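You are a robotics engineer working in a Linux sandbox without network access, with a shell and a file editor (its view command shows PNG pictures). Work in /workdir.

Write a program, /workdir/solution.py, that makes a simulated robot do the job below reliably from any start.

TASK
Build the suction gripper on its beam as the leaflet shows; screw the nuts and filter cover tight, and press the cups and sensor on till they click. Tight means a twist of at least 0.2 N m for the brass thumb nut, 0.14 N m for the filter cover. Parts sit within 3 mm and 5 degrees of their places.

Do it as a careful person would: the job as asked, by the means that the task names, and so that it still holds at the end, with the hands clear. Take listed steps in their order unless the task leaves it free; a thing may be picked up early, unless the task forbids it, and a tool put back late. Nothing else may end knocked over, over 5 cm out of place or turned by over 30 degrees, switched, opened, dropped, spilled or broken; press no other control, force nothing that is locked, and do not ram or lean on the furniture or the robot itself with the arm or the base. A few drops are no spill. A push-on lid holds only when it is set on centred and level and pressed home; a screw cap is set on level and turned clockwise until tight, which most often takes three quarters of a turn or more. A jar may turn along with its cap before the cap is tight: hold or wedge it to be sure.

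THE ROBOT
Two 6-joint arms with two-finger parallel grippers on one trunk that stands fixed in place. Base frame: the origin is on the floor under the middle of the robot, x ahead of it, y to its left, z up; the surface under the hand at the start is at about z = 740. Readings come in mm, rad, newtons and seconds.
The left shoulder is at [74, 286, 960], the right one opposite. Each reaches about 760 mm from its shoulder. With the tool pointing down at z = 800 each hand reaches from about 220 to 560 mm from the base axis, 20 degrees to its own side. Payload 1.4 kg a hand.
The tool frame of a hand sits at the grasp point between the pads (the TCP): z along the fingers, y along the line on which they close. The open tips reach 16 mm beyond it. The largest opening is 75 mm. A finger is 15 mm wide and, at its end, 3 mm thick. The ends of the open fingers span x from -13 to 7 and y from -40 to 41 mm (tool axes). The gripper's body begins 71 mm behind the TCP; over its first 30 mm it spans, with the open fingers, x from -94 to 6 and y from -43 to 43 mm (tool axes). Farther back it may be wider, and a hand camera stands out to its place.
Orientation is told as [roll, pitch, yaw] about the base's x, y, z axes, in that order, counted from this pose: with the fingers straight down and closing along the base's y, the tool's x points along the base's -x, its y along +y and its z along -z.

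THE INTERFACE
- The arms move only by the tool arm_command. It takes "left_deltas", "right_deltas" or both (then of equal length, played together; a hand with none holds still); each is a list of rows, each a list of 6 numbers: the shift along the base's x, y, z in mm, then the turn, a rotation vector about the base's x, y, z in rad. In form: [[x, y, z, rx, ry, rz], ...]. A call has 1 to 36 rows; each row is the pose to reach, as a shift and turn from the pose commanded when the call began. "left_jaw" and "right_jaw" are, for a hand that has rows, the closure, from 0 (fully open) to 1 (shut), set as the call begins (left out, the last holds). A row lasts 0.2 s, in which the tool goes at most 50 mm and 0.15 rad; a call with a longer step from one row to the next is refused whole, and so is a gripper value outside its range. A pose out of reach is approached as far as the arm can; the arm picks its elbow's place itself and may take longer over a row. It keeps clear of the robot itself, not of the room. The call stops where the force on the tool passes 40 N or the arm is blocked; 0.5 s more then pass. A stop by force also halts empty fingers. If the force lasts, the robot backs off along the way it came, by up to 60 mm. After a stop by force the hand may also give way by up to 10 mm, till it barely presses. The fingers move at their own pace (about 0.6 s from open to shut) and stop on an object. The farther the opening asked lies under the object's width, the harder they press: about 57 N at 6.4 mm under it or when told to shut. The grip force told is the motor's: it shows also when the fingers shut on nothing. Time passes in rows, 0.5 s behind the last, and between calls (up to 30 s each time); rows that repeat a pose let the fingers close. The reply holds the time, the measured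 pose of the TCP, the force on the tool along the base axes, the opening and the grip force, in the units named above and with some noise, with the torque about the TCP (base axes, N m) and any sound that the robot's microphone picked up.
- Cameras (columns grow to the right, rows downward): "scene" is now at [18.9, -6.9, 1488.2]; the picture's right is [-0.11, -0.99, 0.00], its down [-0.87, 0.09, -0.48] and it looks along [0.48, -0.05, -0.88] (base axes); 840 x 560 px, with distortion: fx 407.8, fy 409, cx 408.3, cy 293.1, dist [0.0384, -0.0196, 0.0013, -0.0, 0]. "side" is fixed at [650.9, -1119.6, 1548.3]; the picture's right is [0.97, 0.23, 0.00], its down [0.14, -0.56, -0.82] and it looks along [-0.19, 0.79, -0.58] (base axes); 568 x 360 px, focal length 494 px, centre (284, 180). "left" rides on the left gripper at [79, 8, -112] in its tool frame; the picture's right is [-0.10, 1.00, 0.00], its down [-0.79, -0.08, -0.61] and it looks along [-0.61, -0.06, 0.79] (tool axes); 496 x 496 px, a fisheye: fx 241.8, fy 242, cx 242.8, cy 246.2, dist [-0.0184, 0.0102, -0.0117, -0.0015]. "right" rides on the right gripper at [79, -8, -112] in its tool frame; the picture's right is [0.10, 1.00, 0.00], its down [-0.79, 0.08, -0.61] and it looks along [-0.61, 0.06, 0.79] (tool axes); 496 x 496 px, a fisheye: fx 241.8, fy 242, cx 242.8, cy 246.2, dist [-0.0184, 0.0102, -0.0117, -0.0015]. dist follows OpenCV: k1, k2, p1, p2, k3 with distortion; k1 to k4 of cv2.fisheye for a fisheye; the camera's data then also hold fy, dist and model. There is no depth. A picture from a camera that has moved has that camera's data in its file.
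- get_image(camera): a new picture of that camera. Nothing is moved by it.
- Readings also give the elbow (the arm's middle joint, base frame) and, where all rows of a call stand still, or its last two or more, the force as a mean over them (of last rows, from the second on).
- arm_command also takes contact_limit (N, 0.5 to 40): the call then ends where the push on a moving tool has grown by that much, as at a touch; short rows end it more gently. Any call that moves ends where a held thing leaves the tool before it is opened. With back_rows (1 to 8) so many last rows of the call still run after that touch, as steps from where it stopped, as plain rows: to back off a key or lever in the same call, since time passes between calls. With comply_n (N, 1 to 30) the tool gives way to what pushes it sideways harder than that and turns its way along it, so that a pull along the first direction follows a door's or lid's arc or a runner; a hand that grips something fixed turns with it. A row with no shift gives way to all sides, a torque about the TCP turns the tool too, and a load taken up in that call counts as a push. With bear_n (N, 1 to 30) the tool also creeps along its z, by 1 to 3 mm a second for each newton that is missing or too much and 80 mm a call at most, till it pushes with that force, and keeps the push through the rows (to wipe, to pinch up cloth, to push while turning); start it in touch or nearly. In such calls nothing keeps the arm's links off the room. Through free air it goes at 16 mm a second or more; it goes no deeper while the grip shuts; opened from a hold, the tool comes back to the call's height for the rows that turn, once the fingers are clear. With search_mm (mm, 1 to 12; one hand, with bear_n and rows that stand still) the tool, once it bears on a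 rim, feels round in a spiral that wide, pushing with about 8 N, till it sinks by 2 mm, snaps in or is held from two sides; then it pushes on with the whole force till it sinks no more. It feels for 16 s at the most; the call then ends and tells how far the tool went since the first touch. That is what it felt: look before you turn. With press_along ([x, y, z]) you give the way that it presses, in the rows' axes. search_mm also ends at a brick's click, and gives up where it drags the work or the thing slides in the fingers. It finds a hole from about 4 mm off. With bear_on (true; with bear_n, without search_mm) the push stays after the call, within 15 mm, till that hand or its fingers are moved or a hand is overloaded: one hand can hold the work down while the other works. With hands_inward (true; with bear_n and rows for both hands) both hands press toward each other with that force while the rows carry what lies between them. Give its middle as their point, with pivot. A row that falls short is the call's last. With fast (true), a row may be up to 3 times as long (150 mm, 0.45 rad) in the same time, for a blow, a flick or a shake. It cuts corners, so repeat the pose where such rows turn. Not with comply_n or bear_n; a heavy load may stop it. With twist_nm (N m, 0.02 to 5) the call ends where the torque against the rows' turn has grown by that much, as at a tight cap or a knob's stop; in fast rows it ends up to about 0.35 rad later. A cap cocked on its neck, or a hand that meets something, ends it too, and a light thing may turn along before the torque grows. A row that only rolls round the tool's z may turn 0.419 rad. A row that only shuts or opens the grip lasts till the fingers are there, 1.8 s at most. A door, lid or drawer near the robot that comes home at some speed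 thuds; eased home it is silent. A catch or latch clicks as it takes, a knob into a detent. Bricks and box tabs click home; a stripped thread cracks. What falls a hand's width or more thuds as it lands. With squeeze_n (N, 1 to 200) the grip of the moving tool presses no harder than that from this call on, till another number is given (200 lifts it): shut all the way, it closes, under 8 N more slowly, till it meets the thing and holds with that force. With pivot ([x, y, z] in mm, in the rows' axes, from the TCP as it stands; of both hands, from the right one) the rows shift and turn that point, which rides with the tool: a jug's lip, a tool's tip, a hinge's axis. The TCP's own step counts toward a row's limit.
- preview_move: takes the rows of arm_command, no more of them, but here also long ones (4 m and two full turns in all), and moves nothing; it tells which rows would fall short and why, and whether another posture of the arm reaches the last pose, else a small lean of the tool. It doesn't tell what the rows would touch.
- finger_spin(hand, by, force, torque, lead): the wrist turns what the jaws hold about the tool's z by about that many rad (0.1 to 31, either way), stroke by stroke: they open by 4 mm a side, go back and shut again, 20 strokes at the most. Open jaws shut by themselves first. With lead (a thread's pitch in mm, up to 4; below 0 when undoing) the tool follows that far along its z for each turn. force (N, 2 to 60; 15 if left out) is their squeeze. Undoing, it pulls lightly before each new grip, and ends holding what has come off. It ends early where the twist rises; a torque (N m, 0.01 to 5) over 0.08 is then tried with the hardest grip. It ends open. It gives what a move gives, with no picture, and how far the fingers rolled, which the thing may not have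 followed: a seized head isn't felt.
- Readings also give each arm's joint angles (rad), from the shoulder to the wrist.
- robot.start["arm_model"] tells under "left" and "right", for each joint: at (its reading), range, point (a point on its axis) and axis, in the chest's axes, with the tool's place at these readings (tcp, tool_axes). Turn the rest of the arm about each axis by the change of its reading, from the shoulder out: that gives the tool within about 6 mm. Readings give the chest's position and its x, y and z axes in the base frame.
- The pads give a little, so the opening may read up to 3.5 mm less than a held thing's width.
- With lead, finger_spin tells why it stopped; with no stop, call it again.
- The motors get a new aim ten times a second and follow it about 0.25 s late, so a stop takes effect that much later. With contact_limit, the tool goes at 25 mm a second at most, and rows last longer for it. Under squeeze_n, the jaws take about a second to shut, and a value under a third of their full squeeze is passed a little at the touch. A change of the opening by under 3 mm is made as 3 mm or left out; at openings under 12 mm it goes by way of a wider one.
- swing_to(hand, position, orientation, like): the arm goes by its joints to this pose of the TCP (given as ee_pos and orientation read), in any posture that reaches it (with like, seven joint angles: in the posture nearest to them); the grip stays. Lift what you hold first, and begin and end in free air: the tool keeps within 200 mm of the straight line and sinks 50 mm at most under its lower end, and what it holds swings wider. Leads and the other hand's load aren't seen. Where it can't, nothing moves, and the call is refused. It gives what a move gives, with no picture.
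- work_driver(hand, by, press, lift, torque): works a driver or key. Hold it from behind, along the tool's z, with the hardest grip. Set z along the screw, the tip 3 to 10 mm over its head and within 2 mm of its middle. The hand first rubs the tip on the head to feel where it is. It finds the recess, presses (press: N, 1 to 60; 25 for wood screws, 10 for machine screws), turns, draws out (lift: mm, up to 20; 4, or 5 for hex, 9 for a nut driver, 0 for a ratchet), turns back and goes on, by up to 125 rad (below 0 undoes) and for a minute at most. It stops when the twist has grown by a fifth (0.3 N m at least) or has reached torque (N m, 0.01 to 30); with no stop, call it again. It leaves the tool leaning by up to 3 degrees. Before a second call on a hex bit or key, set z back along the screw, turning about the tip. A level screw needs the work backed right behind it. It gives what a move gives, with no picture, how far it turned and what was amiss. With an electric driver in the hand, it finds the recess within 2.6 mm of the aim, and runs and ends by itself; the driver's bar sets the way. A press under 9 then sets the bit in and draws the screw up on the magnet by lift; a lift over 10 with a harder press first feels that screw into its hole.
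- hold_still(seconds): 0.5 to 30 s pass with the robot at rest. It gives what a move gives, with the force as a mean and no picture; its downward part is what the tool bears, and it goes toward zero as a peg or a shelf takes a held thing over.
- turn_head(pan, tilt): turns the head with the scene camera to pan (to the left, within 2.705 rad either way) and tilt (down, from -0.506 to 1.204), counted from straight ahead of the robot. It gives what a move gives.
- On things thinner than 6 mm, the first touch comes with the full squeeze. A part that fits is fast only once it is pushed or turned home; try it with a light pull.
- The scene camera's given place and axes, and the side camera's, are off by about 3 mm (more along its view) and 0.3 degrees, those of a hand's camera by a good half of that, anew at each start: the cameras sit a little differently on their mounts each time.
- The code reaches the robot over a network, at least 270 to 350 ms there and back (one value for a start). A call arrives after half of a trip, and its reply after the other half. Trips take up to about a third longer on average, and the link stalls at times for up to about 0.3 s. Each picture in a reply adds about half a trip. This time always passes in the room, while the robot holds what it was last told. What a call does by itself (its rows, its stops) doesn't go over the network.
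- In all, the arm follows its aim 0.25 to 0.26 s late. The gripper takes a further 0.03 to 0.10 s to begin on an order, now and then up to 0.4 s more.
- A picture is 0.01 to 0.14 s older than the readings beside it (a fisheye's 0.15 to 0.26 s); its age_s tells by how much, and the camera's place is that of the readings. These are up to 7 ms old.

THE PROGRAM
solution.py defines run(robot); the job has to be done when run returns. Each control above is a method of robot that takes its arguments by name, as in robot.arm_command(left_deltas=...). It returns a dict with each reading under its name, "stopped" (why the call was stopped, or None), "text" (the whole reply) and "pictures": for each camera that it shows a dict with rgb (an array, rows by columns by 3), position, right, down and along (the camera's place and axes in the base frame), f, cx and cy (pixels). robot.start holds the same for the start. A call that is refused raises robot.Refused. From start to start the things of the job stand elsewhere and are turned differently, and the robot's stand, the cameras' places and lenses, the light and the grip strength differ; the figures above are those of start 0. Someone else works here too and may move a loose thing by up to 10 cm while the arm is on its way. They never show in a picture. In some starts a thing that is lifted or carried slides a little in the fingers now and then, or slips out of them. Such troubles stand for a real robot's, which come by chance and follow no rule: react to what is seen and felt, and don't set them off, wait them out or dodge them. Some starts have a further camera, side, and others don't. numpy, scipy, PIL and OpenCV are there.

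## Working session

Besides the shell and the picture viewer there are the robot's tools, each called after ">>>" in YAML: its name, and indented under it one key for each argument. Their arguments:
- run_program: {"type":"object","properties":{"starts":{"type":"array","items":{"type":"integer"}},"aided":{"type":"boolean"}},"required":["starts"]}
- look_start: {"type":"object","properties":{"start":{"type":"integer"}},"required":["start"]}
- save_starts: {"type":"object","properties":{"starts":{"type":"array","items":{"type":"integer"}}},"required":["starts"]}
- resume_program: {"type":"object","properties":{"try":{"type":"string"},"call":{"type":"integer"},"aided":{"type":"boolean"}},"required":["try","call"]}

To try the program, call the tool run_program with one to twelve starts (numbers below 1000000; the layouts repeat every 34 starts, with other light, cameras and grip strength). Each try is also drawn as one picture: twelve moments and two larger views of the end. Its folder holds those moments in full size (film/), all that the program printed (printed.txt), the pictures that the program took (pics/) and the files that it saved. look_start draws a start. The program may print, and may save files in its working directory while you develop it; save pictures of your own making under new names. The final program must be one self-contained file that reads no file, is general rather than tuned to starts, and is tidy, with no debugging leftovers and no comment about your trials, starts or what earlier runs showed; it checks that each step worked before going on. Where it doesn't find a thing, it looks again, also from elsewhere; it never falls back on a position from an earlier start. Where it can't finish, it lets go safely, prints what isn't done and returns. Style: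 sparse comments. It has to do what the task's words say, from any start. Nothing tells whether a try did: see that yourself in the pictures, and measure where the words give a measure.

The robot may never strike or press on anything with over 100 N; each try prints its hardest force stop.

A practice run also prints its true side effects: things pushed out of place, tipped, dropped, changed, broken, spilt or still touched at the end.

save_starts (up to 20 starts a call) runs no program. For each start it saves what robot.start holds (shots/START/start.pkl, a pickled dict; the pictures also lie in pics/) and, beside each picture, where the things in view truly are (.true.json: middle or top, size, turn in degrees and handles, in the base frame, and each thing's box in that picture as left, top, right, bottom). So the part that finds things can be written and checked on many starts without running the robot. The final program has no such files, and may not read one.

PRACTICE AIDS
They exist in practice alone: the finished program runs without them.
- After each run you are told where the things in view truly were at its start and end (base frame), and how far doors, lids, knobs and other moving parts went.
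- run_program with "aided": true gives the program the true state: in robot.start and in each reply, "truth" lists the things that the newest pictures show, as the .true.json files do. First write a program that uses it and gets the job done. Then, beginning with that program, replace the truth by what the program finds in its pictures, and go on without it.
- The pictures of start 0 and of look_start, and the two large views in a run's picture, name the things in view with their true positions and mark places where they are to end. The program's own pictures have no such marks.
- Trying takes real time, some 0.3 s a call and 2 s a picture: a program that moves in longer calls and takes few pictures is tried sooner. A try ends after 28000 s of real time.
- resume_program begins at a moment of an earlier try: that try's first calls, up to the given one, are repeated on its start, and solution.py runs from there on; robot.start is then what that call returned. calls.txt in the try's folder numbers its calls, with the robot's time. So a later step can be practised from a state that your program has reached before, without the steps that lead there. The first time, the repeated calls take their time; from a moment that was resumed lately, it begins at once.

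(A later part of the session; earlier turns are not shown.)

```bash
cd /workdir; head -c 29000 src/50_plan.py
```

```text
# ---------------------------------------------------------------- planning

GRIP = (1.0, 0, 8)              # tool axes: the middle of a hold
TIP = (6.0, 0, 15.5)            # where the shut fingers press
PINCH = (2.0, 0, 14.5)          # and a hold with their very ends
LEAN_STEP = rad(5)
LEANS, HEADINGS = np.arange(-7, 14) * LEAN_STEP, rad(np.arange(-180, 180, 7.5))
RELAY = 3.0                     # cost of setting a part down and taking it up again

# A handle closes along one of the part's axes, or on something round where the axis is None.
Handle = namedtuple("Handle", "point axis width cost lift reach roll", defaults=(0, 0, GRIP, 0))
HANDLES = {
    "cross arm": [Handle((0, y, 22), 0, 22, cost) for y, cost in ((0, 0), (-28, 2), (28, 2), (-56, 6), (56, 6))]
    + [Handle((0, y, 35), None, 11.5, 7) for y in (-NIPPLE_Y, NIPPLE_Y)],
    "nut": [Handle((0, 0, 13), None, 25.5), Handle((0, 0, 13), None, 25.5, 2, 4.5), Handle((0, 0, 7), 2, 13.9, 5)],
    "cup": [Handle((0, 0, 13), None, 22.8), Handle((0, 0, 13), None, 22.8, 2, 5.5), Handle((0, 0, 11.5), 2, 23, 5)],
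    "filter": [Handle((0, 0, 16), None, 16), Handle((0, 0, 16), None, 16, 2, 5.5), Handle((0, 0, 11), 2, 22, 4)],
    "cover": [Handle((0, 0, 24), None, 29.6), Handle((0, 0, 17.7), 2, 35.4, 4)],
    "sensor": [Handle((0, 0, 20), 1, 33.8), Handle((0, 0, 20), 0, 18, 0.5), Handle((0, 0, 15), 2, 29.8, 3)],
}
HANDLES["cup"] += [Handle((0, 0, 13), None, 22.8, 6 + abs(a) / 4, lift, PINCH, rad(a))
                   for a in (0, 15, -15, 30, -30, 45, -45) for lift in (2, 6.5)]
Hold = namedtuple("Hold", "arm handle opening point headings costs")
Move = namedtuple("Move", "cost part hold heading lean seat spot end_heading end_lean raked", defaults=(None,) * 9)
Shove = namedtuple("Shove", "cost part arm start stroke")
NO_MOVE = Move(np.inf)


def cheapest(moves):
    return min(moves, key=lambda move: move.cost, default=NO_MOVE)


def lowest_index(costs):
    return np.unravel_index(costs.argmin(), costs.shape)


def grasp_pose(point, heading, lean, reach=GRIP, roll=0.0):
    return tool_pose(point, heading, lean, roll) @ pose(None, np.negative(reach))


def heading_and_lean(T):
    along = T[:3, 2] @ rz(yaw_of(T))
    return yaw_of(T), np.arctan2(along[0], -along[2])


@functools.lru_cache(None)
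def hand_cloud(hand, opening, closed=None):
    """Points on the fingers, open and closed, on the gripper's body, the camera and the wrist, in tool axes."""
    z = np.arange(16, -72, -3.0)
    back, front, thick = (np.interp(-z, -FINGER[:, 0], FINGER[:, k]) for k in (1, 2, 3))
    faces = [0 * z + opening / 2, thick + opening / 2] + ([0 * z + closed / 2] if closed else [])
    fingers = [np.c_[x, s * y, z] for s in (-1, 1) for x in np.linspace(back, front, 2 if opening else 6)
               for y in faces[not opening:]]
    tips = corners((-0.5, 2, 4.5), (-opening / 2 - 1, opening / 2 + 1), [16])
    across = np.linspace(-44, 44, 15)
    body = [corners(np.linspace(-94, 13, 16), across, [-69]), corners((-94, 13), across, (-76, -84, -92, -100)),
            corners(np.linspace(-82, 1, 8), (-44, 44), (-84, -100))]
    camera = apply(nominal_mount(SIDE[hand]), corners((-12, -4, 4, 12), (-12, -4, 4, 12), (-22, -10, 2)))
    wrist = WRIST + 58 * unit(corners(*[(-3, -1, 1, 3)] * 3))
    return np.vstack(fingers + [tips] + body + [camera, wrist]).astype(np.float32)


class Relief:
    """Height map of the table, widened by several margins."""

    MARGINS = (0, 2.5, 5, 7.5, 10)

    def __init__(self, world, without=(), ghosts=()):
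        heights, bodies = world.ground(), world.bodies(*without, *world.leaflet) + list(ghosts)
        for body in bodies:
            draw(heights, body)
        self.levels, self.wall = [cv2.dilate(heights, disc(margin)) for margin in self.MARGINS], world.wall
        self.roofs = [body for body in bodies if isinstance(body, Seat) and body.kind == "cross arm"]

    def overhang(self, part):
        """The cost of lifting a part from beside or under the cross arms."""
        X = apply(part.T, part.shape.edges(UP)[0])
        X = X[X[:, 2] < TABLE + BEAM_TOP + 5]
        X[:, 2] = TABLE + BEAM_TOP + 5
        room = min([roof.shape.distance(apply(inv(roof.T), X)).min(initial=99) for roof in self.roofs] + [99])
        return np.inf if room < 1 and part.centre[2] < TABLE + BEAM_TOP else 0.1 * max(8 - room, 0)**2

    @staticmethod
    def place(poses, cloud):
        poses = poses.astype(np.float32)
        return cloud @ poses[:, :3, :3].transpose(0, 2, 1) + poses[:, None, :3, 3]

    def clearance(self, poses, cloud, floor=0):
        """Room round the cloud, above a floor, at each pose; room under it counts for more than room beside it."""
        X = self.place(poses, cloud)
        (i, j), z = cells(X), X[..., 2]
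        room, near = np.full(z.shape, 12.0), (z - self.levels[-1][i, j] < 5) & (z > floor)
        i, j, z = i[near], j[near], z[near]
        room[near] = np.min([np.hypot(max(margin - CELL / 2, 0), 2.5 * np.maximum(z - heights[i, j], 0))
                             for margin, heights in zip(self.MARGINS, self.levels)], 0)
        return np.minimum(room.min(1), 0.5 * (self.wall - X[..., 1].max(1)))

    def headroom(self, poses, cloud):
        X = self.place(poses, cloud)
        return (X[..., 2] - cv2.dilate(self.levels[-1], disc(10))[cells(X)]).min(1)


def lean_cost(lean):
    return ((lean - rad(18)) / rad(28))**2


def rate(arm, relief, point, headings, gaps, reach=GRIP, fine=False, roll=0.0):
    """How awkward it is to have the hand at a point, for each heading and lean; fine work wants a well bent elbow."""
    T = np.tile(np.eye(4), (len(headings), len(LEANS), 1, 1))
    leaning = np.array([tool_pose(0, 0, lean, roll)[:3, :3] for lean in LEANS])
    T[..., :3, :3] = np.array([rz(h) for h in headings])[:, None] @ leaning
    T[..., :3, 3] = point - T[..., :3, :3] @ reach
    slack = np.minimum(arm.slack(T), arm.slack(raised(T, 30)) + 0.06)
    room = np.zeros(slack.shape)
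    room[slack > 0.12] = relief.clearance(T[slack > 0.12], hand_cloud(arm.name, *map(round, gaps)))
    turn = wrap(headings - bearing(point - shoulder(arm.name)))[:, None]
    costs = lean_cost(LEANS) + (turn / rad(75))**2 + 20 * np.maximum(0.45 - slack, 0)**2 + 0.14 * np.maximum(7.5 - room, 0)**2
    elbow = inverse(arm.name, T)[..., 2]
    if fine:
        elbow = np.minimum(elbow - 0.1, np.c_[elbow[:, :1], elbow[:, :-1]])     # the part may slide by a step of lean
    costs = costs + 12 * np.maximum((1.0 if fine else 0.95) - elbow, 0)**2
    eye = (T @ arm.seat)[..., :3, 3]
    costs = costs + 0.05 * np.maximum(46 - platform_gap(eye), 0)**2 + 4 * behind_platform(eye, point)
    for spot, heading, lean in arm.failures:
        if norm(spot[:2] - point[:2]) < 25:
            costs = costs + 4 * np.exp(-(wrap(headings - heading)[:, None] / rad(35))**2 - ((LEANS - lean) / rad(20))**2)
    return np.where(room > 1.5, costs, np.inf)


def closings(part, handle):
    """Where the fingers take a handle, and the headings at which they close level on it."""
    point, axis = apply(part.T, handle.point), part.T[:3, 2]
    point[2] = max(point[2], apply(part.T, part.shape.hull)[:, 2].min() + 12.5) + handle.lift
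    if handle.axis is None:
        return point, HEADINGS if abs(axis[2]) > 0.97 else bearing(axis) + np.array([0, np.pi])
    across = part.T[:3, handle.axis]
    return point, bearing(across) + np.array([-0.5, 0.5] if abs(across[2]) < 0.25 else []) * np.pi


def tippings(part, heading, roll=0.0):
    """Ways to set down a part held at this heading: lean steps to make, the tip that leaves it at rest, and the cost."""
    ahead, aside, up = part.T[:3, 2] @ rz(heading)
    if roll:
        return [(-steps, 0.0, 0.5 * (steps - abs(roll) / rad(25))**2) for steps in range(4)]
    if part.upright or abs(aside) > 0.3:
        return [(0, 0.0, 0.0)]
    ways = []
    for rest in (0, np.pi / 2, -np.pi / 2, np.pi):
        tip = wrap(np.arctan2(ahead, up) - rest)
        for steps in range(-len(LEANS) + 1, len(LEANS)):
            short = abs(tip - steps * LEAN_STEP)
            if short < rad(19) and abs(steps) <= abs(tip) / LEAN_STEP + 0.5:
                ways.append((steps, tip, (short / rad(14))**2))
    return ways


def astride(part, heading):
    """A cross arm that lies along the heading with a foot on either side of the part."""
    top = apply(part.T, part.shape.hull)[:, 2].max()
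    return Part("cross arm", pose(rz(heading + np.pi / 2), (*part.centre[:2], top + 1 - BAR_FOOT)))


def stepped(costs, steps):
    """Costs over the leans, read so many steps further on."""
    k = np.arange(len(LEANS)) + steps
    return np.where((k >= 0) & (k < len(LEANS)), costs[..., k % len(LEANS)], np.inf)


class Planner:
    """Chooses hands, holds and places for the things as they stand now."""

    def __init__(self, world, arms):
        self.world, self.arms, self.relief, self.placings = world, arms, Relief(world), {}

    def holds(self, part, relief):
        found, best, overhang = [], np.inf, relief.overhang(part)
        for handle, (spare, extra) in itertools.product(HANDLES[part.kind], ((16, 0), (9, 1.5))):
            point, headings = closings(part, handle)
            extra += handle.cost + overhang
            standing = len(headings) > 2
            if len(headings) == 0 or extra == np.inf or (best < extra + 1 if standing else handle.reach == PINCH):
                continue
            trailing = (part.centre - point)[:2] @ [np.cos(headings), np.sin(headings)] < -15
            for arm in self.arms:
                gaps = handle.width + spare, handle.width - 2
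                costs = rate(arm, relief, point, headings, gaps, handle.reach, roll=handle.roll) + extra
                costs[np.ix_(trailing, LEANS > rad(31))] = np.inf
                if np.isfinite(costs.min()):
                    found.append(Hold(arm, handle, handle.width + spare, point, headings, costs))
                    best = min(best, costs.min())
        return found

    def effort(self, part, relief):
        """The cost of the easiest hold on a part."""
        return min([hold.costs.min() for hold in self.holds(part, relief)] + [np.inf])

    def placing(self, seat, arm, handle, turn):
        """Headings and costs for holding a part at its seat, with room to turn it to and fro."""
        key = seat, arm, handle, turn
        if key not in self.placings:
            point, headings = closings(Part(seat.kind, seat.home @ pose(rz(turn))), handle)
            costs = sum(rate(arm, self.relief, point, headings + swing, [handle.width + 12], fine=True)
                        for swing in (-0.22, 0.22))
            self.placings[key] = headings, costs + 3.0 * (LEANS < 0)
        return self.placings[key]

    def ease(self, seat):
        handles = [handle for handle in HANDLES[seat.kind] if handle.cost < 3]
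        return min(self.placing(seat, arm, handle, 0)[1].min() + handle.cost for arm in self.arms for handle in handles)

    def direct(self, part, holds, seat):
        """The best way to carry a part to its seat in one hold."""
        moves = []
        for hold in [hold for hold in holds if part.upright and hold.handle.reach == GRIP]:
            if part.kind in ROUND:
                headings, costs = self.placing(seat, hold.arm, hold.handle, 0)
                total = hold.costs.min(0) + costs.min(0)
                k = total.argmin()
                moves.append(Move(total[k], part, hold, hold.headings[hold.costs[:, k].argmin()], LEANS[k],
                                  seat, None, headings[costs[:, k].argmin()], LEANS[k]))
            for turn in (0, np.pi) if hold.handle.axis is not None and hold.handle.cost < 3 else ():
                headings, costs = self.placing(seat, hold.arm, hold.handle, turn)
                i, k = lowest_index(hold.costs + costs)
                moves.append(Move(hold.costs[i, k] + costs[i, k], part, hold, hold.headings[i], LEANS[k],
                                  seat, None, headings[i], LEANS[k]))
        return cheapest(moves)

    def ghosts(self, kind, bars=None):
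        """What will stand on the beam, or on some of its cross arms, by the last part of a kind."""
        order = list(NEEDED)
        return [seat for seat in self.world.seats if not seat.filled and order.index(seat.kind) <= order.index(kind)
                and (bars is None or any(abs(seat.p[1] - bar.p[1]) < 20 for bar in bars))]

    def spots(self, without):
        """Free places on the table, and a map of the room round each cell."""
        taken = np.zeros(GRID.shape[:2], np.float32)
        for body in self.world.bodies(without) + self.ghosts("sensor"):
            draw(taken, body)
        room = cv2.distanceTransform(((taken == 0) & self.world.top).astype(np.uint8), cv2.DIST_L2, 5) * CELL
        merit = np.where((room > 27) & (REACH.min(0) < 620), np.minimum(room, 50) - 0.04 * abs(REACH - 470).mean(0), -99)
        found = []
        while merit.max() > -99 and len(found) < 22:
            found.append(GRID[lowest_index(-merit)])
            merit[norm(GRID - found[-1], axis=-1) < 50] = -99
        return found, room

    def onward(self, part, relief, seats):
        """What it will cost to bring a part to one of the seats from where it would then rest."""
        holds, ease = self.holds(part, relief), min([*map(self.ease, seats), 50])
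        relays = 2 + 2 * round(tilt_of(part.T) / (np.pi / 2))
        costs = [hold.costs.min() + relays * RELAY + ease for hold in holds] + [np.inf]
        if part.upright:
            return min(costs + [self.direct(part, holds, seat).cost for seat in seats])
        for hold in holds:
            for heading, row in zip(hold.headings, hold.costs) if len(hold.headings) == 2 else ():
                costs += [(row + stepped(lean_cost(LEANS), steps)).min() + cost + RELAY + ease
                          for steps, tip, cost in tippings(part, heading)
                          if (ry(-tip) @ rz(-heading) @ part.T[:3, 2])[2] > 0.9]
        return min(costs)

    def puts(self, part, holds, spots):
        """Ways to set a part down elsewhere: the move, the part at rest there, and a key for its like."""
        relief, headings, tables = Relief(self.world, [part]), HEADINGS[::2], {}
        for hold in holds:
            spins = part.kind in ROUND and len(hold.headings) > 2
            for i in [None] if spins else np.argsort(hold.costs.min(1))[:2]:
                rows = hold.costs.argmin(0) if spins else np.full(len(LEANS), i)
                pick, heading = hold.costs[rows, np.arange(len(LEANS))], hold.headings[rows[0]]
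                local = pose(rz(-heading)) @ shifted(part.T, -hold.point)
                for steps, tip, extra in tippings(part, heading, hold.handle.roll):
                    if not np.isfinite((pick + stepped(0 * LEANS, steps)).min()):
                        continue
                    tipped = pose(ry(-steps * LEAN_STEP)) @ local
                    height = max(round(0.5 - apply(tipped, part.shape.hull)[:, 2].min() / 2) * 2 - 1, 13)
                    rest = ry(-tip) @ local[:3, :3]
                    plain = part.kind in ROUND and rest[2, 2] > 0.9
                    for n, spot in enumerate(spots):
                        key = hold.arm, n, height, hold.opening, hold.handle.reach
                        if key not in tables:
                            tables[key] = rate(hold.arm, relief, np.r_[spot, TABLE + height], headings, [hold.opening], key[-1])
                        total = pick + stepped(tables[key], steps) + extra + RELAY
                        for j in [lowest_index(total)[0]] if plain else np.flatnonzero(np.isfinite(total.min(1))):
                            k, R = total[j].argmin(), rz(headings[j])
                            move = Move(total[j, k], part, hold, hold.headings[rows[k]], LEANS[k],
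                                        None, spot, headings[j], LEANS[k] + steps * LEAN_STEP)
                            xy = spot + R[:2] @ apply(tipped, part.shape.centre)
                            yield move, R @ rest, xy, (n, plain or tuple(np.round(5 * R @ rest)[:, 1:].flat))

    def relocation(self, part, holds, seats, in_the_way=False):
        """The best way to set a part down where it is easier to take to one of the seats."""
        later, (spots, room) = Relief(self.world, [part], self.ghosts(part.kind)), self.spots(None if in_the_way else part)
        outline, ease = part.shape.edges(UP)[0], min([*map(self.ease, seats), 50])
        best, known, staying = NO_MOVE, {}, self.onward(part, later, seats)
        for move, R, xy, key in sorted(self.puts(part, holds, spots), key=lambda put: put[0].cost):
            if move.cost + ease >= best.cost:
                break
            if move.cost + ease + (RELAY + 2) * (R[2, 2] < 0.9) >= best.cost:
                continue
            if key not in known:
                there = self.world.resting(part.kind, R, xy)
                free = room[cells(apply(there.T, outline))].min()
                known[key] = min(self.onward(there, later, seats), 99) + (max(36 - free, 0) / 14)**2 if free > 10 else np.inf
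            if known[key] < min(staying, 99) - 1 or in_the_way:
                best = cheapest([best, move._replace(cost=move.cost + known[key])])
        return best

    def open_seats(self, kind):
        return [seat for seat in self.world.seats if seat.kind == kind and not seat.filled]

    def clearing(self, part):
        """The best way to get a part away from where it is."""
        return self.relocation(part, self.holds(part, Relief(self.world, [part])), self.open_seats(part.kind), True)

    def unloading(self, arm, part, handle):
        """The best way to set down a part that is in the hand."""
        heading, lean = heading_and_lean(arm.tool)
        costs = np.where(abs(LEANS - lean) == abs(LEANS - lean).min(), 0, np.inf)[None]
        hold = Hold(arm, handle, handle.width + 14, apply(arm.tool, handle.reach), np.array([heading]), costs)
        return self.relocation(part, [hold], self.open_seats(part.kind), True)

    def next_move(self, kind):
        parts, seats = [part for part in self.world.loose if part.kind == kind], self.open_seats(kind)
        holds = [self.holds(part, Relief(self.world, [part])) for part in parts]
        effort = np.array([min([hold.costs.min() for hold in ways] + [200]) for ways in holds])
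        direct = [[self.direct(part, ways, seat) for seat in seats] for part, ways in zip(parts, holds)]
        relayed = effort[:, None] + RELAY + np.minimum([self.ease(seat) for seat in seats], 200)
        costs = np.minimum([[move.cost for move in row] for row in direct], relayed + 1.5)
        due = np.array([seat.p[0] > max(other.p[0] for other in seats) - 50 for seat in seats])
        later = [self.effort(part, Relief(self.world, [part], self.ghosts(kind))) for part in parts]
        urge = np.minimum(later, effort + 20) - effort
        pairs = [(i, j) for i, j in zip(*linear_sum_assignment(costs * (1 + 0.2 * due) - np.outer(urge, due)))]
        for i, j in sorted(pairs, key=lambda p: (not due[p[1]], costs[p] - urge[p[0]])):
            move = direct[i][j]
            if move.cost > relayed[i, j] + 0.5:
                move = cheapest([move, self.relocation(parts[i], holds[i], [seats[j]])])
            if np.isfinite(move.cost):
                return self.rescue(move) or move
        neighbours = {other for part in parts for other in self.world.loose
                      if other is not part and norm(other.centre - part.centre) < other.shape.radius + 50}
        move = cheapest(map(self.clearing, [*parts, *neighbours]))
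        return move if move.part else cheapest(map(self.shoving, parts))

    def rescue(self, move):
        """A move for a part that this cross arm and what goes on it would shut in, or that is out of reach."""
        if move.seat is None or move.part.kind != "cross arm":
            return None
        bars, bare = self.world.bars + [move.seat], Relief(self.world, self.world.loose)
        for part in sorted(self.world.loose, key=lambda part: part.p[0]):
            if part is not move.part and part.centre[0] > self.world.beam.p[0] - 150:
                later = self.effort(part, Relief(self.world, [part], self.ghosts(part.kind, bars)))
                if later > 4 and (later > self.effort(part, Relief(self.world, [part])) + 1.5 or self.effort(part, bare) > 7):
                    best = self.raking(part) if self.effort(part, bare) > 14 and part.kind != "cross arm" else NO_MOVE
                    best = best if best.cost < 60 else self.clearing(part)
                    if best.cost < (60 if best.raked else 40):
                        return best
        return None

    def raking(self, part):
        """The best way to pull a far part nearer between the feet of a cross arm that is held by its end."""
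        relief, moves = Relief(self.world, [part]), []
        arm = min(self.arms, key=lambda arm: norm(part.centre - shoulder(arm.name)))
        holds = [(bar, hold, ((bar.centre - hold.point)[:2] @ [np.cos(hold.headings), np.sin(hold.headings)]).argmax())
                 for bar in self.world.loose if bar.kind == "cross arm" and bar.upright
                 for hold in self.holds(bar, Relief(self.world, [bar]))
                 if hold.arm is arm and hold.handle.axis == 0 and hold.handle.point[1]]
        radial = bearing(part.centre - shoulder(arm.name))
        for heading, length in itertools.product(radial + rad(np.arange(-45, 46, 7.5)), (28, 56)):
            rake, way, costs = astride(part, heading), rz(heading)[:, 0], 0 * LEANS
            cloud = np.vstack([apply(rake.T, rake.shape.edges(UP)[0]), apply(part.T, part.shape.edges(UP)[0]) + 3 * UP])
            for pull in (-5, 15, 30, 45, 60, 75, 90):
                point = rake.p + 22 * UP - (length + pull) * way
                costs = np.maximum(costs, rate(arm, relief, point, np.array([heading]), [22])[0])
                room = relief.clearance(pose(None, -pull * way)[None], cloud)[0]
                costs = costs + (0.05 * max(7.5 - room, 0)**2 if room > 1.5 else np.inf)
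                if not np.isfinite(costs.min()):
                    break
                if pull >= 30:
                    there = Part(part.kind, shifted(part.T, -pull * way))
                    after = min(self.effort(there, relief), 20) + 0.1 * (norm(there.centre - shoulder(arm.name)) - 650)
                    for bar, hold, i in [entry for entry in holds if abs(entry[1].handle.point[1]) == length]:
                        total = hold.costs[i] - hold.handle.cost + costs + 2 * lean_cost(LEANS) + after
                        k = total.argmin()
                        moves.append(Move(total[k], bar, hold, hold.headings[i], LEANS[k],
                                          None, there.centre[:2], heading, LEANS[k], part))
        return cheapest(moves)

    def shoves(self, part):
        """Level strokes of the shut fingers against a part; they come in along their length and may pass under cross arms."""
        def room(T, without):
            over, under = reliefs[without]
            return np.minimum(over.clearance(T, cloud, TABLE + BEAM_TOP - 3), under.clearance(T, cloud))

        reliefs = {skip: [Relief(self.world, [part] * skip + extra) for extra in ([], self.world.fitted)]
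                   for skip in (False, True)}
        outline = apply(part.T, part.shape.edges(UP)[0]) - part.centre
        foot, top = part.centre[2] + outline[:, 2].min(), part.centre[2] + outline[:, 2].max()
        floor = reliefs[True][int(foot < TABLE + BEAM_TOP - 10)].levels[0]
        sill = max(floor[cells(part.centre + 0.8 * outline)].max(), foot + 2)
        angles = np.array(list(itertools.product(HEADINGS[::2], LEANS[::2], rad([0, -45, 45, -90, 90]))))
        hands = np.array([grasp_pose(part.centre * [1, 1, 0], heading, lean, PINCH, roll) for heading, lean, roll in angles])
        for arm, angle, height in itertools.product(self.arms, HEADINGS[::3], (foot + 7, min(foot + 16, top - 4))):
            cloud, way = hand_cloud(arm.name, 0), rz(angle)[:, 0]
            lead = 9 - (outline @ way).min()
            T = shifted(hands, height * UP - lead * way)
            costs = 0.3 * lean_cost(angles[:, 1]) + 0.3 * abs(angles[:, 2]) + 20 * np.maximum(0.45 - arm.slack(T), 0)**2
            costs = costs + sum(2 for spot, tried in self.world.shoved if norm(spot - part.centre) < 8 and tried @ way > 0.95)
            T, costs, least = T[costs < 4], costs[costs < 4], 12.0
            for back, length in [(back, 0) for back in (0, 12, 25, 42, 60)] + [(0, length) for length in range(5, 90, 5)]:
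                there = shifted(T, length * way - back * T[:, :3, 2])
                free = reliefs[False][0].clearance(there, cloud) if back == 60 else room(there, length > 0)
                least = np.minimum(least, free * (arm.slack(there) > 0.12))
                T, costs, least = T[least > 1.5], costs[least > 1.5], least[least > 1.5]
                if not len(T) or floor[cells(part.centre + 0.8 * outline + max(length - 7, 0) * way)].max() > sill:
                    break
                if length >= 15:
                    total = costs + 0.06 * np.maximum(7.5 - least, 0)**2
                    yield Shove(total.min(), part, arm, T[total.argmin()], length * way)

    def shoving(self, part):
        """The best way to push a part that cannot be taken toward more room."""
        work = np.zeros(GRID.shape[:2], np.float32)
        for body in self.world.bodies(part, *self.world.plates):
            draw(work, body)
        taken = ((work > 0) | ~self.world.top).astype(np.uint8)
        room = CELL * (cv2.distanceTransform(1 - taken, cv2.DIST_L2, 5) - cv2.distanceTransform(taken, cv2.DIST_L2, 5))

        def worth(X):
            return 0.25 * min(room[cells(X)], 35) + 0.08 * min(abs(X[0] - self.world.beam.p[0]), 110)

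        relief, ends = Relief(self.world, [part]), {}
        for shove in self.shoves(part):
            end = part.centre + shove.stroke - 7 * unit(shove.stroke)
            key, shove = tuple(np.round(end[:2] / 10)), shove._replace(cost=shove.cost + worth(part.centre) - worth(end))
            ends[key] = cheapest([ends.get(key, NO_MOVE), shove])
        moves = []
        for shove in sorted(ends.values(), key=lambda shove: shove.cost)[:14]:
            there = self.world.resting(part.kind, part.T[:3, :3], (part.centre + shove.stroke - 7 * unit(shove.stroke))[:2])
            moves.append(shove._replace(cost=shove.cost + 0.5 * (min(self.effort(there, relief), 25) - 25)))
        return cheapest(move for move in moves if move.cost < 1.5 and len(self.world.shoved) < 14)

    def freeing(self, part):
        """A move for a part that lies on the work, or so close to it that it cannot be taken."""
        off = abs(part.centre - self.world.beam.p)
        if not self.world.bars or off[0] > 140 or off[1] > 260:
            return NO_MOVE
        move = self.clearing(part) if off[2] > BEAM_TOP else NO_MOVE
        if move.part is None and self.effort(part, Relief(self.world, self.world.loose)) == np.inf:
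            return self.shoving(part)
        return move

    def stance(self, point, seat):
        """The best hand for pressing at a point, with its heading and lean."""
        relief, tables = Relief(self.world, [seat]), []
        for arm in self.arms:
            askew = wrap(HEADINGS - bearing(point - shoulder(arm.name)))[:, None] / rad(30)
            tables.append(rate(arm, relief, point, HEADINGS, [0], TIP, True) + 6 * np.maximum(rad(30) - LEANS, 0) + askew**2)
        n, i, k = lowest_index(np.array(tables))
        if not np.isfinite(tables[n][i, k]):
            raise Trouble(f"no room to press the {seat.kind}")
        return self.arms[n], HEADINGS[i], LEANS[k]

    def sweep(self, seat, opening):
        """The best hand and lean for screwing a part, and the headings between which it turns."""
        relief, point, best = Relief(self.world, [seat]), apply(seat.home, HANDLES[seat.kind][0].point), (np.inf,)
        for arm in self.arms:
            costs = rate(arm, relief, point, HEADINGS, [opening]) + 3.0 * (LEANS < 0)
            for steps in range(3, 17):
                window = np.array([np.roll(costs, -n, 0) for n in range(steps + 1)])
                total = window.max(0) + window.mean(0) + 3 * (16 / steps - 1)
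                i, k = lowest_index(total)
                if total[i, k] < best[0]:
                    best = total[i, k], arm, LEANS[k], HEADINGS[i] + steps * rad(7.5), HEADINGS[i]
        if not np.isfinite(best[0]):
            raise Trouble(f"no room to turn the {seat.kind}")
        return best[1:]
```

```bash
cd /workdir; sed -n 1,440p src/60_job.py
```

```text
# ---------------------------------------------------------------- the job

SQUEEZE = {"cross arm": 200, "nut": 30, "filter": 15, "cover": 25, "sensor": 45}
CUP_HOLD = 20.5     # opening that holds a cup without closing its bore
# Height over the seat on top of the pin, the drop that tells it has entered, and the push, turns and draw to feel with.
Feel = namedtuple("Feel", "rise drop force angles draw")
FEEL = {
    "cross arm": Feel(STUD_TOP - BEAM_TOP, 5.0, 3, (0.2, -0.2, 0.1, 0), 2.5),
    "nut": Feel(12.5, 3.0, 3, (0.2, -0.15, 0.2, 0), 3.5),
    "cup": Feel(NIPPLE_TOP - NIPPLE_FOOT, 2.6, 0, (), 0),
    "filter": Feel(FILTER_PIN - FILTER_SEAT, 2.5, 3, (0.15, -0.15, 0), 2.0),
    "cover": Feel(FILTER_SEAT - COVER_SEAT, -1.5, 3, (0.2, -0.2, 0), 1.0),
    "sensor": Feel(SENSOR_PIN - BEAM_TOP, 3.0, 3, (0.07, -0.07, 0.04, 0), 2.0),
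}
# How far a hole may be from where it is seen, and how far off it still takes its pin: along and across the heading.
CAPTURE = {"cup": ((1.0, 0.35), (1.0, 0.45)), "sensor": ((1.3, 0.5), (1.3, 0.7))}
LOOSE_HEIGHT = {"cross arm": 2, "nut": 9, "cup": 6.5, "filter": 2.5, "cover": 9, "sensor": 4.5}   # when just set on
TIGHT = {"nut": 0.2, "cover": 0.14}
SNAPPING = ("cup", "sensor")
# Where the left hand looks from: x and y from the beam, z, heading in rad and lean in degrees.
STATIONS = [(-150, 170, 960, -0.2, 5), (-190, 310, 940, 0, -8), (-190, 80, 940, -0.3, -8), (-50, 170, 900, -0.9, 25),
            (-40, 170, 900, 0.6, 25), (10, 310, 920, 0, 12), (0, 90, 910, -0.4, 15)]


class Search:
    """Where a hole may lie from where it is seen, along and across the hand's heading; each miss narrows it."""

    STEP = 0.125
    OFFSETS = np.stack(np.meshgrid(np.arange(-5, 5.1, STEP), np.arange(-3, 3.1, STEP), indexing="ij"), -1)

    def __init__(self, middle, spread, reach):
        self.odds, self.reach = (1 + norm((self.OFFSETS - middle) / spread, axis=-1)**2 / 4)**-3, reach

    def aim(self):
        return self.OFFSETS[lowest_index(-gaussian_filter(self.odds, 0.7 * np.array(self.reach) / self.STEP))]

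    def miss(self, offset, side):
        """Notes a miss, and on which side along the heading the hole was felt to be, if on any."""
        self.odds *= 1 - 0.8 * np.exp(-norm((self.OFFSETS - offset) / self.reach, axis=-1)**4)
        self.odds *= 1 + 0.85 * side * np.tanh((self.OFFSETS[..., 0] - offset[0]) / 0.5 - side)


class Job:
    def __init__(self, robot):
        self.robot, self.arms, self.world = robot, [Arm(robot, name) for name in SIDE], None
        self.unparked, self.active = list(self.arms), None
        self.held = self.hold = self.hold_doubt = self.range_doubt = self.handle = None
        self.bias, self.sought, self.last_seen, self.attempt = {}, 0, None, None

    # ---- moving

    def park(self, arm):
        target = tool_pose(PARK * [1, -SIDE[arm.name], 1], 0, 0.1)
        if self.world is None:
            arm.glide(target)
        else:
            self.fly(arm, target)
        self.unparked.remove(arm)

    def travel(self, arm, target, opening=None):
        for other in [other for other in self.unparked if other is not arm]:
            self.park(other)
        self.unparked, self.active = [arm], arm
        self.fly(arm, target, opening)

    def approach(self, arm, point, heading, lean):
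        """Notes what is being tried, so that another way is preferred if it fails."""
        self.attempt = arm, (point, heading, lean)

    def fly(self, arm, target, opening=None):
        """Lifts the hand, swings it over whatever lies between and lowers it to the target."""
        start, centre, relief = arm.tool, shoulder(arm.name), Relief(self.world)
        cloud = hand_cloud(arm.name, round(max(arm.opening, opening or 0)))
        if self.held:
            load = apply(self.hold, self.held.shape.edges(UP)[0])
            cloud = np.vstack([cloud, load - 0.15 * np.outer(norm(load - GRIP, axis=1), start[2, :3])])     # it may droop
        a, b = (bearing(T[:3, 3] - centre) for T in (start, target))
        A, B, step = turned(start, -a, centre), turned(target, -b, centre), gap(start, target)
        turn = yaw_of(B) - yaw_of(A)
        shares = np.linspace(0, 1, int(max(norm(step[:3]) / 25, norm(step[3:]) / 0.1, abs(turn) / 0.1)) + 2)
        path = np.array([self.reachable(arm, turned(blend(A, B, t, turn), a + t * (b - a), centre), cloud) for t in shares])
        need = maximum_filter1d(path[:, 2, 3] + 16 - relief.headroom(path, cloud), 5)
        need = np.minimum(np.maximum.accumulate(need), np.maximum.accumulate(need[::-1])[::-1])
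        path = [self.reachable(arm, raised(T, max(z - T[2, 3], 0)), cloud) for T, z in zip(path, need)]
        if path[0][2, 3] > start[2, 3] + 8:
            arm.glide(raised(start, min(25, path[0][2, 3] - start[2, 3])), path[0], speed=110, free=False)
            if arm.tool[2, 3] < path[0][2, 3] - 10:
                arm.glide(raised(path[0], 12), speed=60)
        if path[-1][2, 3] > target[2, 3] + 8:
            arm.glide(*path[1:], opening=opening)
            arm.glide(target, speed=110)
        else:
            arm.glide(*path[1:-1], target, opening=opening)

    def reachable(self, arm, T, cloud):
        """The pose, moved off the wall and toward or from the shoulder as far as it has to be."""
        T = shifted(T, [0, min(self.world.wall - 12 - apply(T, cloud)[:, 1].max(), 0), 0])
        way = unit((T[:3, 3] - shoulder(arm.name)) * [1, 1, 0])
        shifts = np.arange(0, 150, 3).repeat(2) * np.tile([-1, 1], 50)
        poses = shifted(np.tile(T, (len(shifts), 1, 1)), np.outer(shifts, way))
        return poses[np.minimum(arm.slack(poses), 0.12).argmax()]

    def rise(self, arm, height):
        cloud, floor = hand_cloud(arm.name, round(arm.opening)), arm.tool[2, 3]
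        for again in (False, True):
            start = arm.tool
            arm.glide(raised(start, height / 2), self.reachable(arm, raised(start, height), cloud), speed=60, free=again)
            if height <= 15 or arm.tool[2, 3] > floor + 0.5 * height:
                return
        raise Trouble(f"the {arm.name} hand is held down")

    # ---- looking

    def follow(self):
        if self.held:
            self.held.T = self.active.tool @ self.hold

    def look(self, arm):
        view = arm.picture()
        view.balance(self.world.beam.p)
        self.follow()
        C0 = view.C
        marks = self.world.marks
        view.score = arm.calibrate(view, marks, self.world.bodies(*marks) + [self.held] * bool(self.held))
        note('look', arm.name, view.score, deg(gap(C0, view.C)))
        self.follow()
        return view

    def find_beam(self):
        score, beam = find_beam(View(self.robot.start["pictures"]["scene"]))
        for pan in (0.0, -0.3, 0.3):
            if score > 0.45:
                break
            for arm in list(self.unparked):
                self.park(arm)
            self.robot.turn_head(pan=pan, tilt=1.0)
            score, beam = find_beam(View(self.robot.get_image(camera="scene")["pictures"]["scene"]))
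        note('beam', score, beam and beam.p)
        if score < 0.35:
            raise Trouble("the beam was not found")
        return beam

    def survey(self, shift=0.0):
        """Pictures of the whole table from both hands."""
        views, beam = [], self.world.beam.p
        for arm in sorted(self.arms, key=lambda arm: arm not in self.unparked):
            side = -SIDE[arm.name]
            for x, y, z, heading, lean in STATIONS:
                poses = [tool_pose((beam[0] + x, beam[1] + side * y, z), side * (heading + shift), rad(more))
                         for more in range(lean, 50, 3)]
                self.travel(arm, next((T for T in poses if arm.slack(T) > 0.3), max(poses, key=arm.slack)), 75)
                view = self.look(arm)
                snap('survey', view, [self.world.beam])
                view = view if view.score else self.look(arm)
                if view.score:
                    views.append(view)
        if len(views) < 4:
            raise Trouble("the hands' cameras do not find the beam")
        return views

    def begin(self):
        beam = self.find_beam()
        for arm in self.arms:
            score, seat = arm.seat_camera(View(self.robot.start["pictures"][arm.name]))
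            note('seat', arm.name, score)
            arm.seat = seat if score > 0.35 else arm.seat
        if self.arms[0] in self.unparked:
            self.park(self.arms[0])
        self.world = World(beam)
        views = self.survey()
        self.world.map_table(views)
        self.world.search(views)

    def inspect(self, point):
        """Close pictures of a place from three sides."""
        relief, views = Relief(self.world), []
        point = np.r_[point[:2], TABLE + 125]
        tables = [(rate(arm, relief, point, HEADINGS, [75]) + 0.5 * (arm is not self.active), arm) for arm in self.arms]
        costs, arm = min(tables, key=lambda table: table[0].min())
        while not np.isfinite(costs.min()) and point[0] > 200:
            point = point - [25, 0, 0]
            costs = rate(arm, relief, point, HEADINGS, [75])
        costs = costs + 2 * lean_cost(LEANS + rad(18))
        for _ in range(3):
            i, k = lowest_index(costs)
            if np.isfinite(costs[i, k]):
                self.travel(arm, grasp_pose(point, HEADINGS[i], LEANS[k]), 75)
                views.append(self.look(arm))
                snap('inspect', views[-1], self.world.loose + self.world.fitted, self.world.bodies())
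            costs = costs + 10 * np.exp(-(wrap(HEADINGS - HEADINGS[i]) / rad(40))**2)[:, None]
        return views

    def find_missing(self, kind):
        """Looks for lost parts: where one was last seen, then all over the table."""
        def lost():
            return sum(map(self.world.missing, NEEDED))

        def lacking():
            return lost() > self.sought or not any(part.kind == kind for part in self.world.loose)

        if lacking() and self.last_seen is not None:
            self.look_closer(self.inspect(self.last_seen))
        for shift in (0.3, -0.3):
            if lacking():
                self.world.search(self.survey(shift))
            for spot in self.world.suspects()[:2]:
                if lacking():
                    self.look_closer(self.inspect(spot))
        for part in [part for part in self.world.loose if not part.inspected and (part.score < 0.35 or not part.upright)]:
            views, part.inspected = self.inspect(part.centre), True
            self.world.loose.remove(part)
            if not any(norm(found.centre - part.centre) < 30 for found in self.look_closer(views)):
                self.world.loose += [part] * bool(self.world.missing(part.kind))
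        self.sought, self.last_seen = lost(), None

    def look_closer(self, views):
        found = self.world.search(views)
        for part in found:
            part.inspected = True
        return found

    def fit_loose(self, arm, view, part):
        """The best fit of a loose part at or near its place."""
        S = np.diag([part.doubt, part.doubt, 0.1] + [1e-4 if part.upright else 0.03] * 2
                    + [1e-4 if part.upright and part.kind in ROUND else 0.03 * part.doubt])**2
        S[:3, :3] += arm.doubt_at(view, part.centre)
        others = self.world.around(part) + [self.held] * bool(self.held)
        fit = view.fit([part], others, S, (6, 4, 3, 2, 2), part.centre)
        S[:2, :2] += 25 * np.eye(2)
        starts = [(slide * part.T[:3, 1], 0.55) for slide in (SLIDES if part.kind == "cross arm" else [0])]
        for shift, needed in starts + [(9 * rz(angle)[:, 0], 0.3) for angle in HEADINGS[::8]]:
            if fit.score < needed:
                wide = view.fit([part], others, S, (14, 10, 6, 4, 3, 2, 2), part.centre, np.r_[shift, 0, 0, 0])
                fit = wide if wide.score > fit.score + 0.12 else fit
        note('  refit', part.kind, fit.score, int(fit.count), deg(fit.x), part.centre)
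        snap('refit', view, [part.moved(fit.D)], others)
        return fit

    def refit(self, arm, view, part):
        """Fits a loose part anew in a view, or gives it up as lost."""
        fit = self.fit_loose(arm, view, part)
        if self.world.absent(view, part, fit) or (fit.score < 0.2 and fit.count > 40 and not part.inspected):
            self.lose(part)
        if fit.score > 0.25 and fit.count > 15:
            part.T, part.doubt = fit.D @ part.T, min(part.doubt, 0.8)
        if self.turn_over(view, part, fit):
            raise Moved(f"the {part.kind} lies the other way up")

    def turn_over(self, view, part, fit):
        """Takes a part to lie end for end if that suits the view far better. Returns whether it does."""
        if part.kind == "sensor" and fit.score > 0.25 and seam(view, part) < -0.04:
            part.T = part.flipped.T
            return True
        if fit.score > 0.5 or part.kind in ("cross arm", "filter", "sensor"):
            return False
        other = part.flipped
        spread = [2, 2, 1.5] + [0.02 if part.upright else 0.1] * 3
        flip = view.fit([other], self.world.around(part), spread, (6, 4, 3, 2, 2), other.centre)
        note('  flipped?', flip.score, int(flip.count))
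        if flip.score < max(fit.score + 0.2, 0.5) or flip.count < 40:
            return False
        part.T = flip.D @ other.T
        return True

    def lose(self, part):
        self.world.loose.remove(part)
        self.last_seen = part.centre
        raise Moved(f"the {part.kind} is not where it was")

    def sight(self, arm, seat=None):
        """Measures how the held part sits in the fingers, and where a cup's pin is. Returns the view."""
        view, part = self.look(arm), self.held
        others, R, across = self.world.around(part), np.kron(np.eye(2), arm.tool[:3, :3]), arm.tool[:3, 1]
        slips = np.array([np.r_[0.7 * UP, 0, 0, 0], np.r_[0.3 * across, 0, 0, 0], np.r_[0, 0, 0, 0.012 * across]])
        S = R @ self.hold_doubt @ R.T + slips.T @ slips + np.diag([0.08] * 3 + [0.003] * 3)**2
        # A cup's size in the picture tells its range poorly, and shows it too far when seen from the side.
        ray = np.r_[unit(part.centre - view.eye), 0, 0, 0] * (part.kind == "cup")
        blur, too_far = self.range_doubt**2 * np.outer(ray, ray), ray * np.interp(-ray[2], [0.36, 0.54, 0.7], [3.3, 2.2, 0.3])
        seen = [Body(IN_HAND[part.kind], part.T)]
        fit = view.fit(seen, others, S + blur, (5, 3, 3, 2), part.centre)
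        note('  held', part.kind, fit.score, int(fit.count), deg(fit.x), arm.opening, 'range', ray @ (fit.x - too_far), ray[2])
        wanted = (0.72, 0.6) if part.kind == "cup" else (0.55, 0.3)
        for turns, needed in zip(((0, -0.15, 0.15), (-0.8, -0.45, 0.45, 0.8)), wanted):
            if fit.score < (needed if fit.count > 80 or part.kind != "cross arm" else 0.2):
                wide = S + np.diag([1.5] * 3 + [0.02] * 3)**2 + (slips.T * [20, 1, (95 * turns[-1])**2]) @ slips
                starts = [np.r_[0, 0, dz, turn * across] for dz in (0, -4, 4) for turn in turns]
                slid = max((view.fit(seen, others, wide + blur, (10, 7, 5, 3, 3, 2), part.centre, x) for x in starts),
                           key=lambda f: f.score)
                note('  slid?', slid.score, int(slid.count), deg(slid.x))
                better = slid.score > max(fit.score + 0.12, 0.43 + 0.15 * turns[-1])
                if better and slid.score * slid.count > fit.score * fit.count:
                    fit, S = slid, wide
        snap('held', view, [part.moved(fit.D)], others)
        if not arm.holding and (arm.opening < 4 or self.world.absent(view, part, fit)):
            self.held, self.last_seen = None, part.centre if arm.slip is None else arm.slip
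            raise Moved(f"the {part.kind} is not in the fingers")
        part.score = fit.score
        if fit.score > 0.25:
            W = np.linalg.inv(S + blur)
            part.T = twist(S @ W @ (fit.x - too_far), part.centre) @ part.T
            S = S - S @ (W - W @ np.linalg.solve(fit.info + W, W)) @ S
        flipped = self.turn_over(view, part, fit)
        self.hold, self.hold_doubt, arm.slip = inv(arm.tool) @ part.T, R.T @ S @ R, None
        if flipped:
            raise Moved(f"the {part.kind} is held the other way up")
        if seat is not None and fit.score < 0.15 and fit.count > 40:
            raise Moved(f"the {part.kind} has shifted in the fingers")
        if seat is not None and seat.kind == "cup":
            pin, ray = Body(PIN, pose(None, seat.home[:3, 3])), unit(seat.home[:3, 3] - view.eye)
            pin_fit = max((view.fit([pin], [part], [1.0] * 3 + [1e-4] * 3, (4, 3, 3), start=np.r_[side * across, 0, 0, 0])
                           for side in (0, -1.5, 1.5)), key=lambda f: f.score)
            note('  pin', pin_fit.score, int(pin_fit.count), pin_fit.x[:3] @ rz(yaw_of(arm.tool)))
            if pin_fit.score > 0.55 and pin_fit.count > 8:
                seat.T = shifted(seat.home, pin_fit.x[:3] - ray * (ray @ pin_fit.x[:3]))
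        return view

    def touch(self, arm, error):
        """Corrects the hold from a touch that shows the held part to be so much higher than it was thought."""
        up = np.r_[arm.tool[2, :3], 0, 0, 0]
        gain = self.hold_doubt @ up / (up @ self.hold_doubt @ up + 0.5**2)
        self.hold = twist(gain * error, apply(self.hold, self.held.shape.centre)) @ self.hold
        self.hold_doubt, self.range_doubt = self.hold_doubt - np.outer(gain, up @ self.hold_doubt), 7.0

    def measure(self, arm, seat):
        """Fits a part that was set on its seat. Returns its height over the seat, or None where it isn't there."""
        view, others = self.look(arm), self.world.around(seat)
        spread = [0.6, 0.6, 3, 0.04, 0.04, 1e-4 if seat.kind in ROUND else 0.03]
        if seat.kind == "cross arm":
            spread[3:5] = 0.02, 0.02
        starts = [np.r_[0, 0, dz, 0, 0, 0] for dz in (0, -3, 3)]
        fit = max((view.fit([seat], others, spread, (5, 3, 2, 2), start=x) for x in starts), key=lambda f: f.score)
        snap('measure', view, [seat.moved(fit.D)], others)
        note('  measure', seat.kind, fit.score, int(fit.count), deg(gap(seat.home, fit.D @ seat.T)))
        if self.world.absent(view, seat, fit) or (fit.score < 0.25 and fit.count > 40):
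            return None
        seat.T = fit.D @ seat.T if fit.score > 0.25 else seat.T
        return seat.p[2] - seat.home[2, 3]

    # ---- handling

    def review(self, arm, part):
        """Looks at a part that the hand is about to touch, and at its neighbours."""
        view = self.look(arm)
        self.refit(arm, view, part)
        for gone in self.world.recheck(view, part.centre, part):
            self.last_seen = gone.centre
            raise Moved("a part nearby has been moved")

    def pick(self, move):
        part, arm, handle = move.part, move.hold.arm, move.hold.handle

        def grasp():
            point, headings = closings(part, handle)
            heading = headings[abs(wrap(headings - move.heading)).argmin()]
            return grasp_pose(point, heading, move.lean, handle.reach, handle.roll)

        def in_sight(height):
            eye = (raised(grasp(), height) @ arm.mount)[:3, 3]
            return np.mean(cast([part] + self.world.around(part), eye, unit(inner - eye))[2] == 0)

        inner = apply(part.T, part.shape.centre + 0.7 * (part.shape.hull - part.shape.centre))
        heights = [h for h in (45, 65, 85, 105) if h == 45 or arm.slack(raised(grasp(), h)) > 0.06]
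        over = max(heights, key=lambda h: min(in_sight(h), 0.75))
        cloud = hand_cloud(arm.name, round(move.hold.opening))
        self.approach(arm, move.hold.point, move.heading, move.lean)
        self.travel(arm, self.reachable(arm, raised(grasp(), over), cloud), move.hold.opening)
        for height in (13, 0):
            before = part.centre
            self.review(arm, part)
            if norm(part.centre - before) > 4 and Relief(self.world, [part]).clearance(grasp()[None], cloud)[0] < 1.5:
                raise Moved(f"no room for the fingers at the {part.kind}")
            lead = [raised(grasp(), min(over - 5, 40))] if norm(part.centre - before) > 3 and height else []
            arm.glide(*lead, raised(grasp(), height), speed=80 if height else 50, free=height > 0)
        # The tips may meet the table before the hand is thought to be down.
        if all(arm.settle(raised(grasp(), lift), (1.0, 1.0, 0.8, 0.02), handle.reach) > 4 for lift in (0, 5, 9)):
            raise Trouble(f"the hand does not get to the {part.kind}")
        note('at grasp', deg(gap(grasp(), arm.tool)))
        soft = part.kind == "cup"
        if soft:
            arm.cradle(CUP_HOLD)
        else:
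            arm.grip(0, 6, squeeze_n=SQUEEZE[part.kind])
        note('closed', arm.opening, arm.reply[arm.name + '_grip_force'], true_of(part))
        if arm.reply[arm.name + "_grip_force"] > 25 if soft else not handle.width - 4.5 < arm.opening < handle.width + 3:
            arm.grip(move.hold.opening)
            part.doubt = 4.0
            raise Trouble(f"the fingers did not take the {part.kind}")
        self.world.loose.remove(part)
        self.held, self.handle, self.hold = part, handle, self.squared(part, handle, inv(arm.tool) @ part.T)
        self.hold_doubt, self.range_doubt, arm.slip = np.diag([1.4, 0.8, 1.2, 0.02, 0.025, 0.02])**2, 3.0, None

    @staticmethod
    def squared(part, handle, hold):
        """A part's pose in the tool's axes once the fingers have centred it and turned it square."""
        R, point = hold[:3, :3], apply(hold, handle.point)
        if handle.axis is None:
            R = expm(-np.arcsin(R[1, 2]) * unit(np.cross(R[:, 2], [0, 1, 0]))) @ R
            R = R @ rz(np.arctan2(-R[1, 0], R[1, 1])) if part.kind in ROUND else R
        else:
            across = R[:, handle.axis] * np.sign(R[1, handle.axis])
            R = expm(np.cross(across, [0, 1, 0])) @ R
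        return pose(R, point * [1, 0, 1] - R @ handle.point)

    def release(self, arm, opening):
        arm.relax()
        self.follow()
        self.held = None
        arm.grip(opening, 4)

    def put(self, move):
        arm, part = move.hold.arm, self.held

        def goal(height):
            T = grasp_pose(np.r_[move.spot, TABLE], move.end_heading, move.end_lean, self.handle.reach)
            lowest = min(apply(T @ self.hold, part.shape.hull)[:, 2].min(), apply(T, hand_cloud(arm.name, 30))[:, 2].min() - 1)
            return raised(T, TABLE + height - lowest)

        self.approach(arm, move.spot, move.end_heading, move.end_lean)
        self.travel(arm, goal(20))
        self.sight(arm)
        arm.glide(goal(2.5), speed=50)
        arm.settle(goal(2), (3, 3, 1, 0.05), GRIP, 3)
        arm.send(arm.dip_commands(apply(arm.tool, GRIP), 3))
        note('put', apply(arm.tool @ self.hold, part.shape.hull)[:, 2].min(), arm.force)
        self.release(arm, move.hold.opening)
        R = part.T[:3, :3]
        if part.kind in ROUND and abs(R[2, 2]) < 0.7:
            R = rz(bearing(R[:, 2])) @ ry(rad(84 if part.kind == "cup" else 90))
        else:
            k = abs(R[2]).argmax()
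            axis = np.cross(R[:, k] * np.sign(R[2, k]), UP)
            R = expm(unit(axis) * np.arcsin(norm(axis))) @ R
        swing = 0.6 * (R - part.T[:3, :3]) @ part.shape.centre
        part = self.world.resting(part.kind, R, (part.centre + swing)[:2])
        part.doubt = 3.0
        self.world.loose.append(part)
        self.rise(arm, 40)
        self.refit(arm, self.look(arm), part)
```

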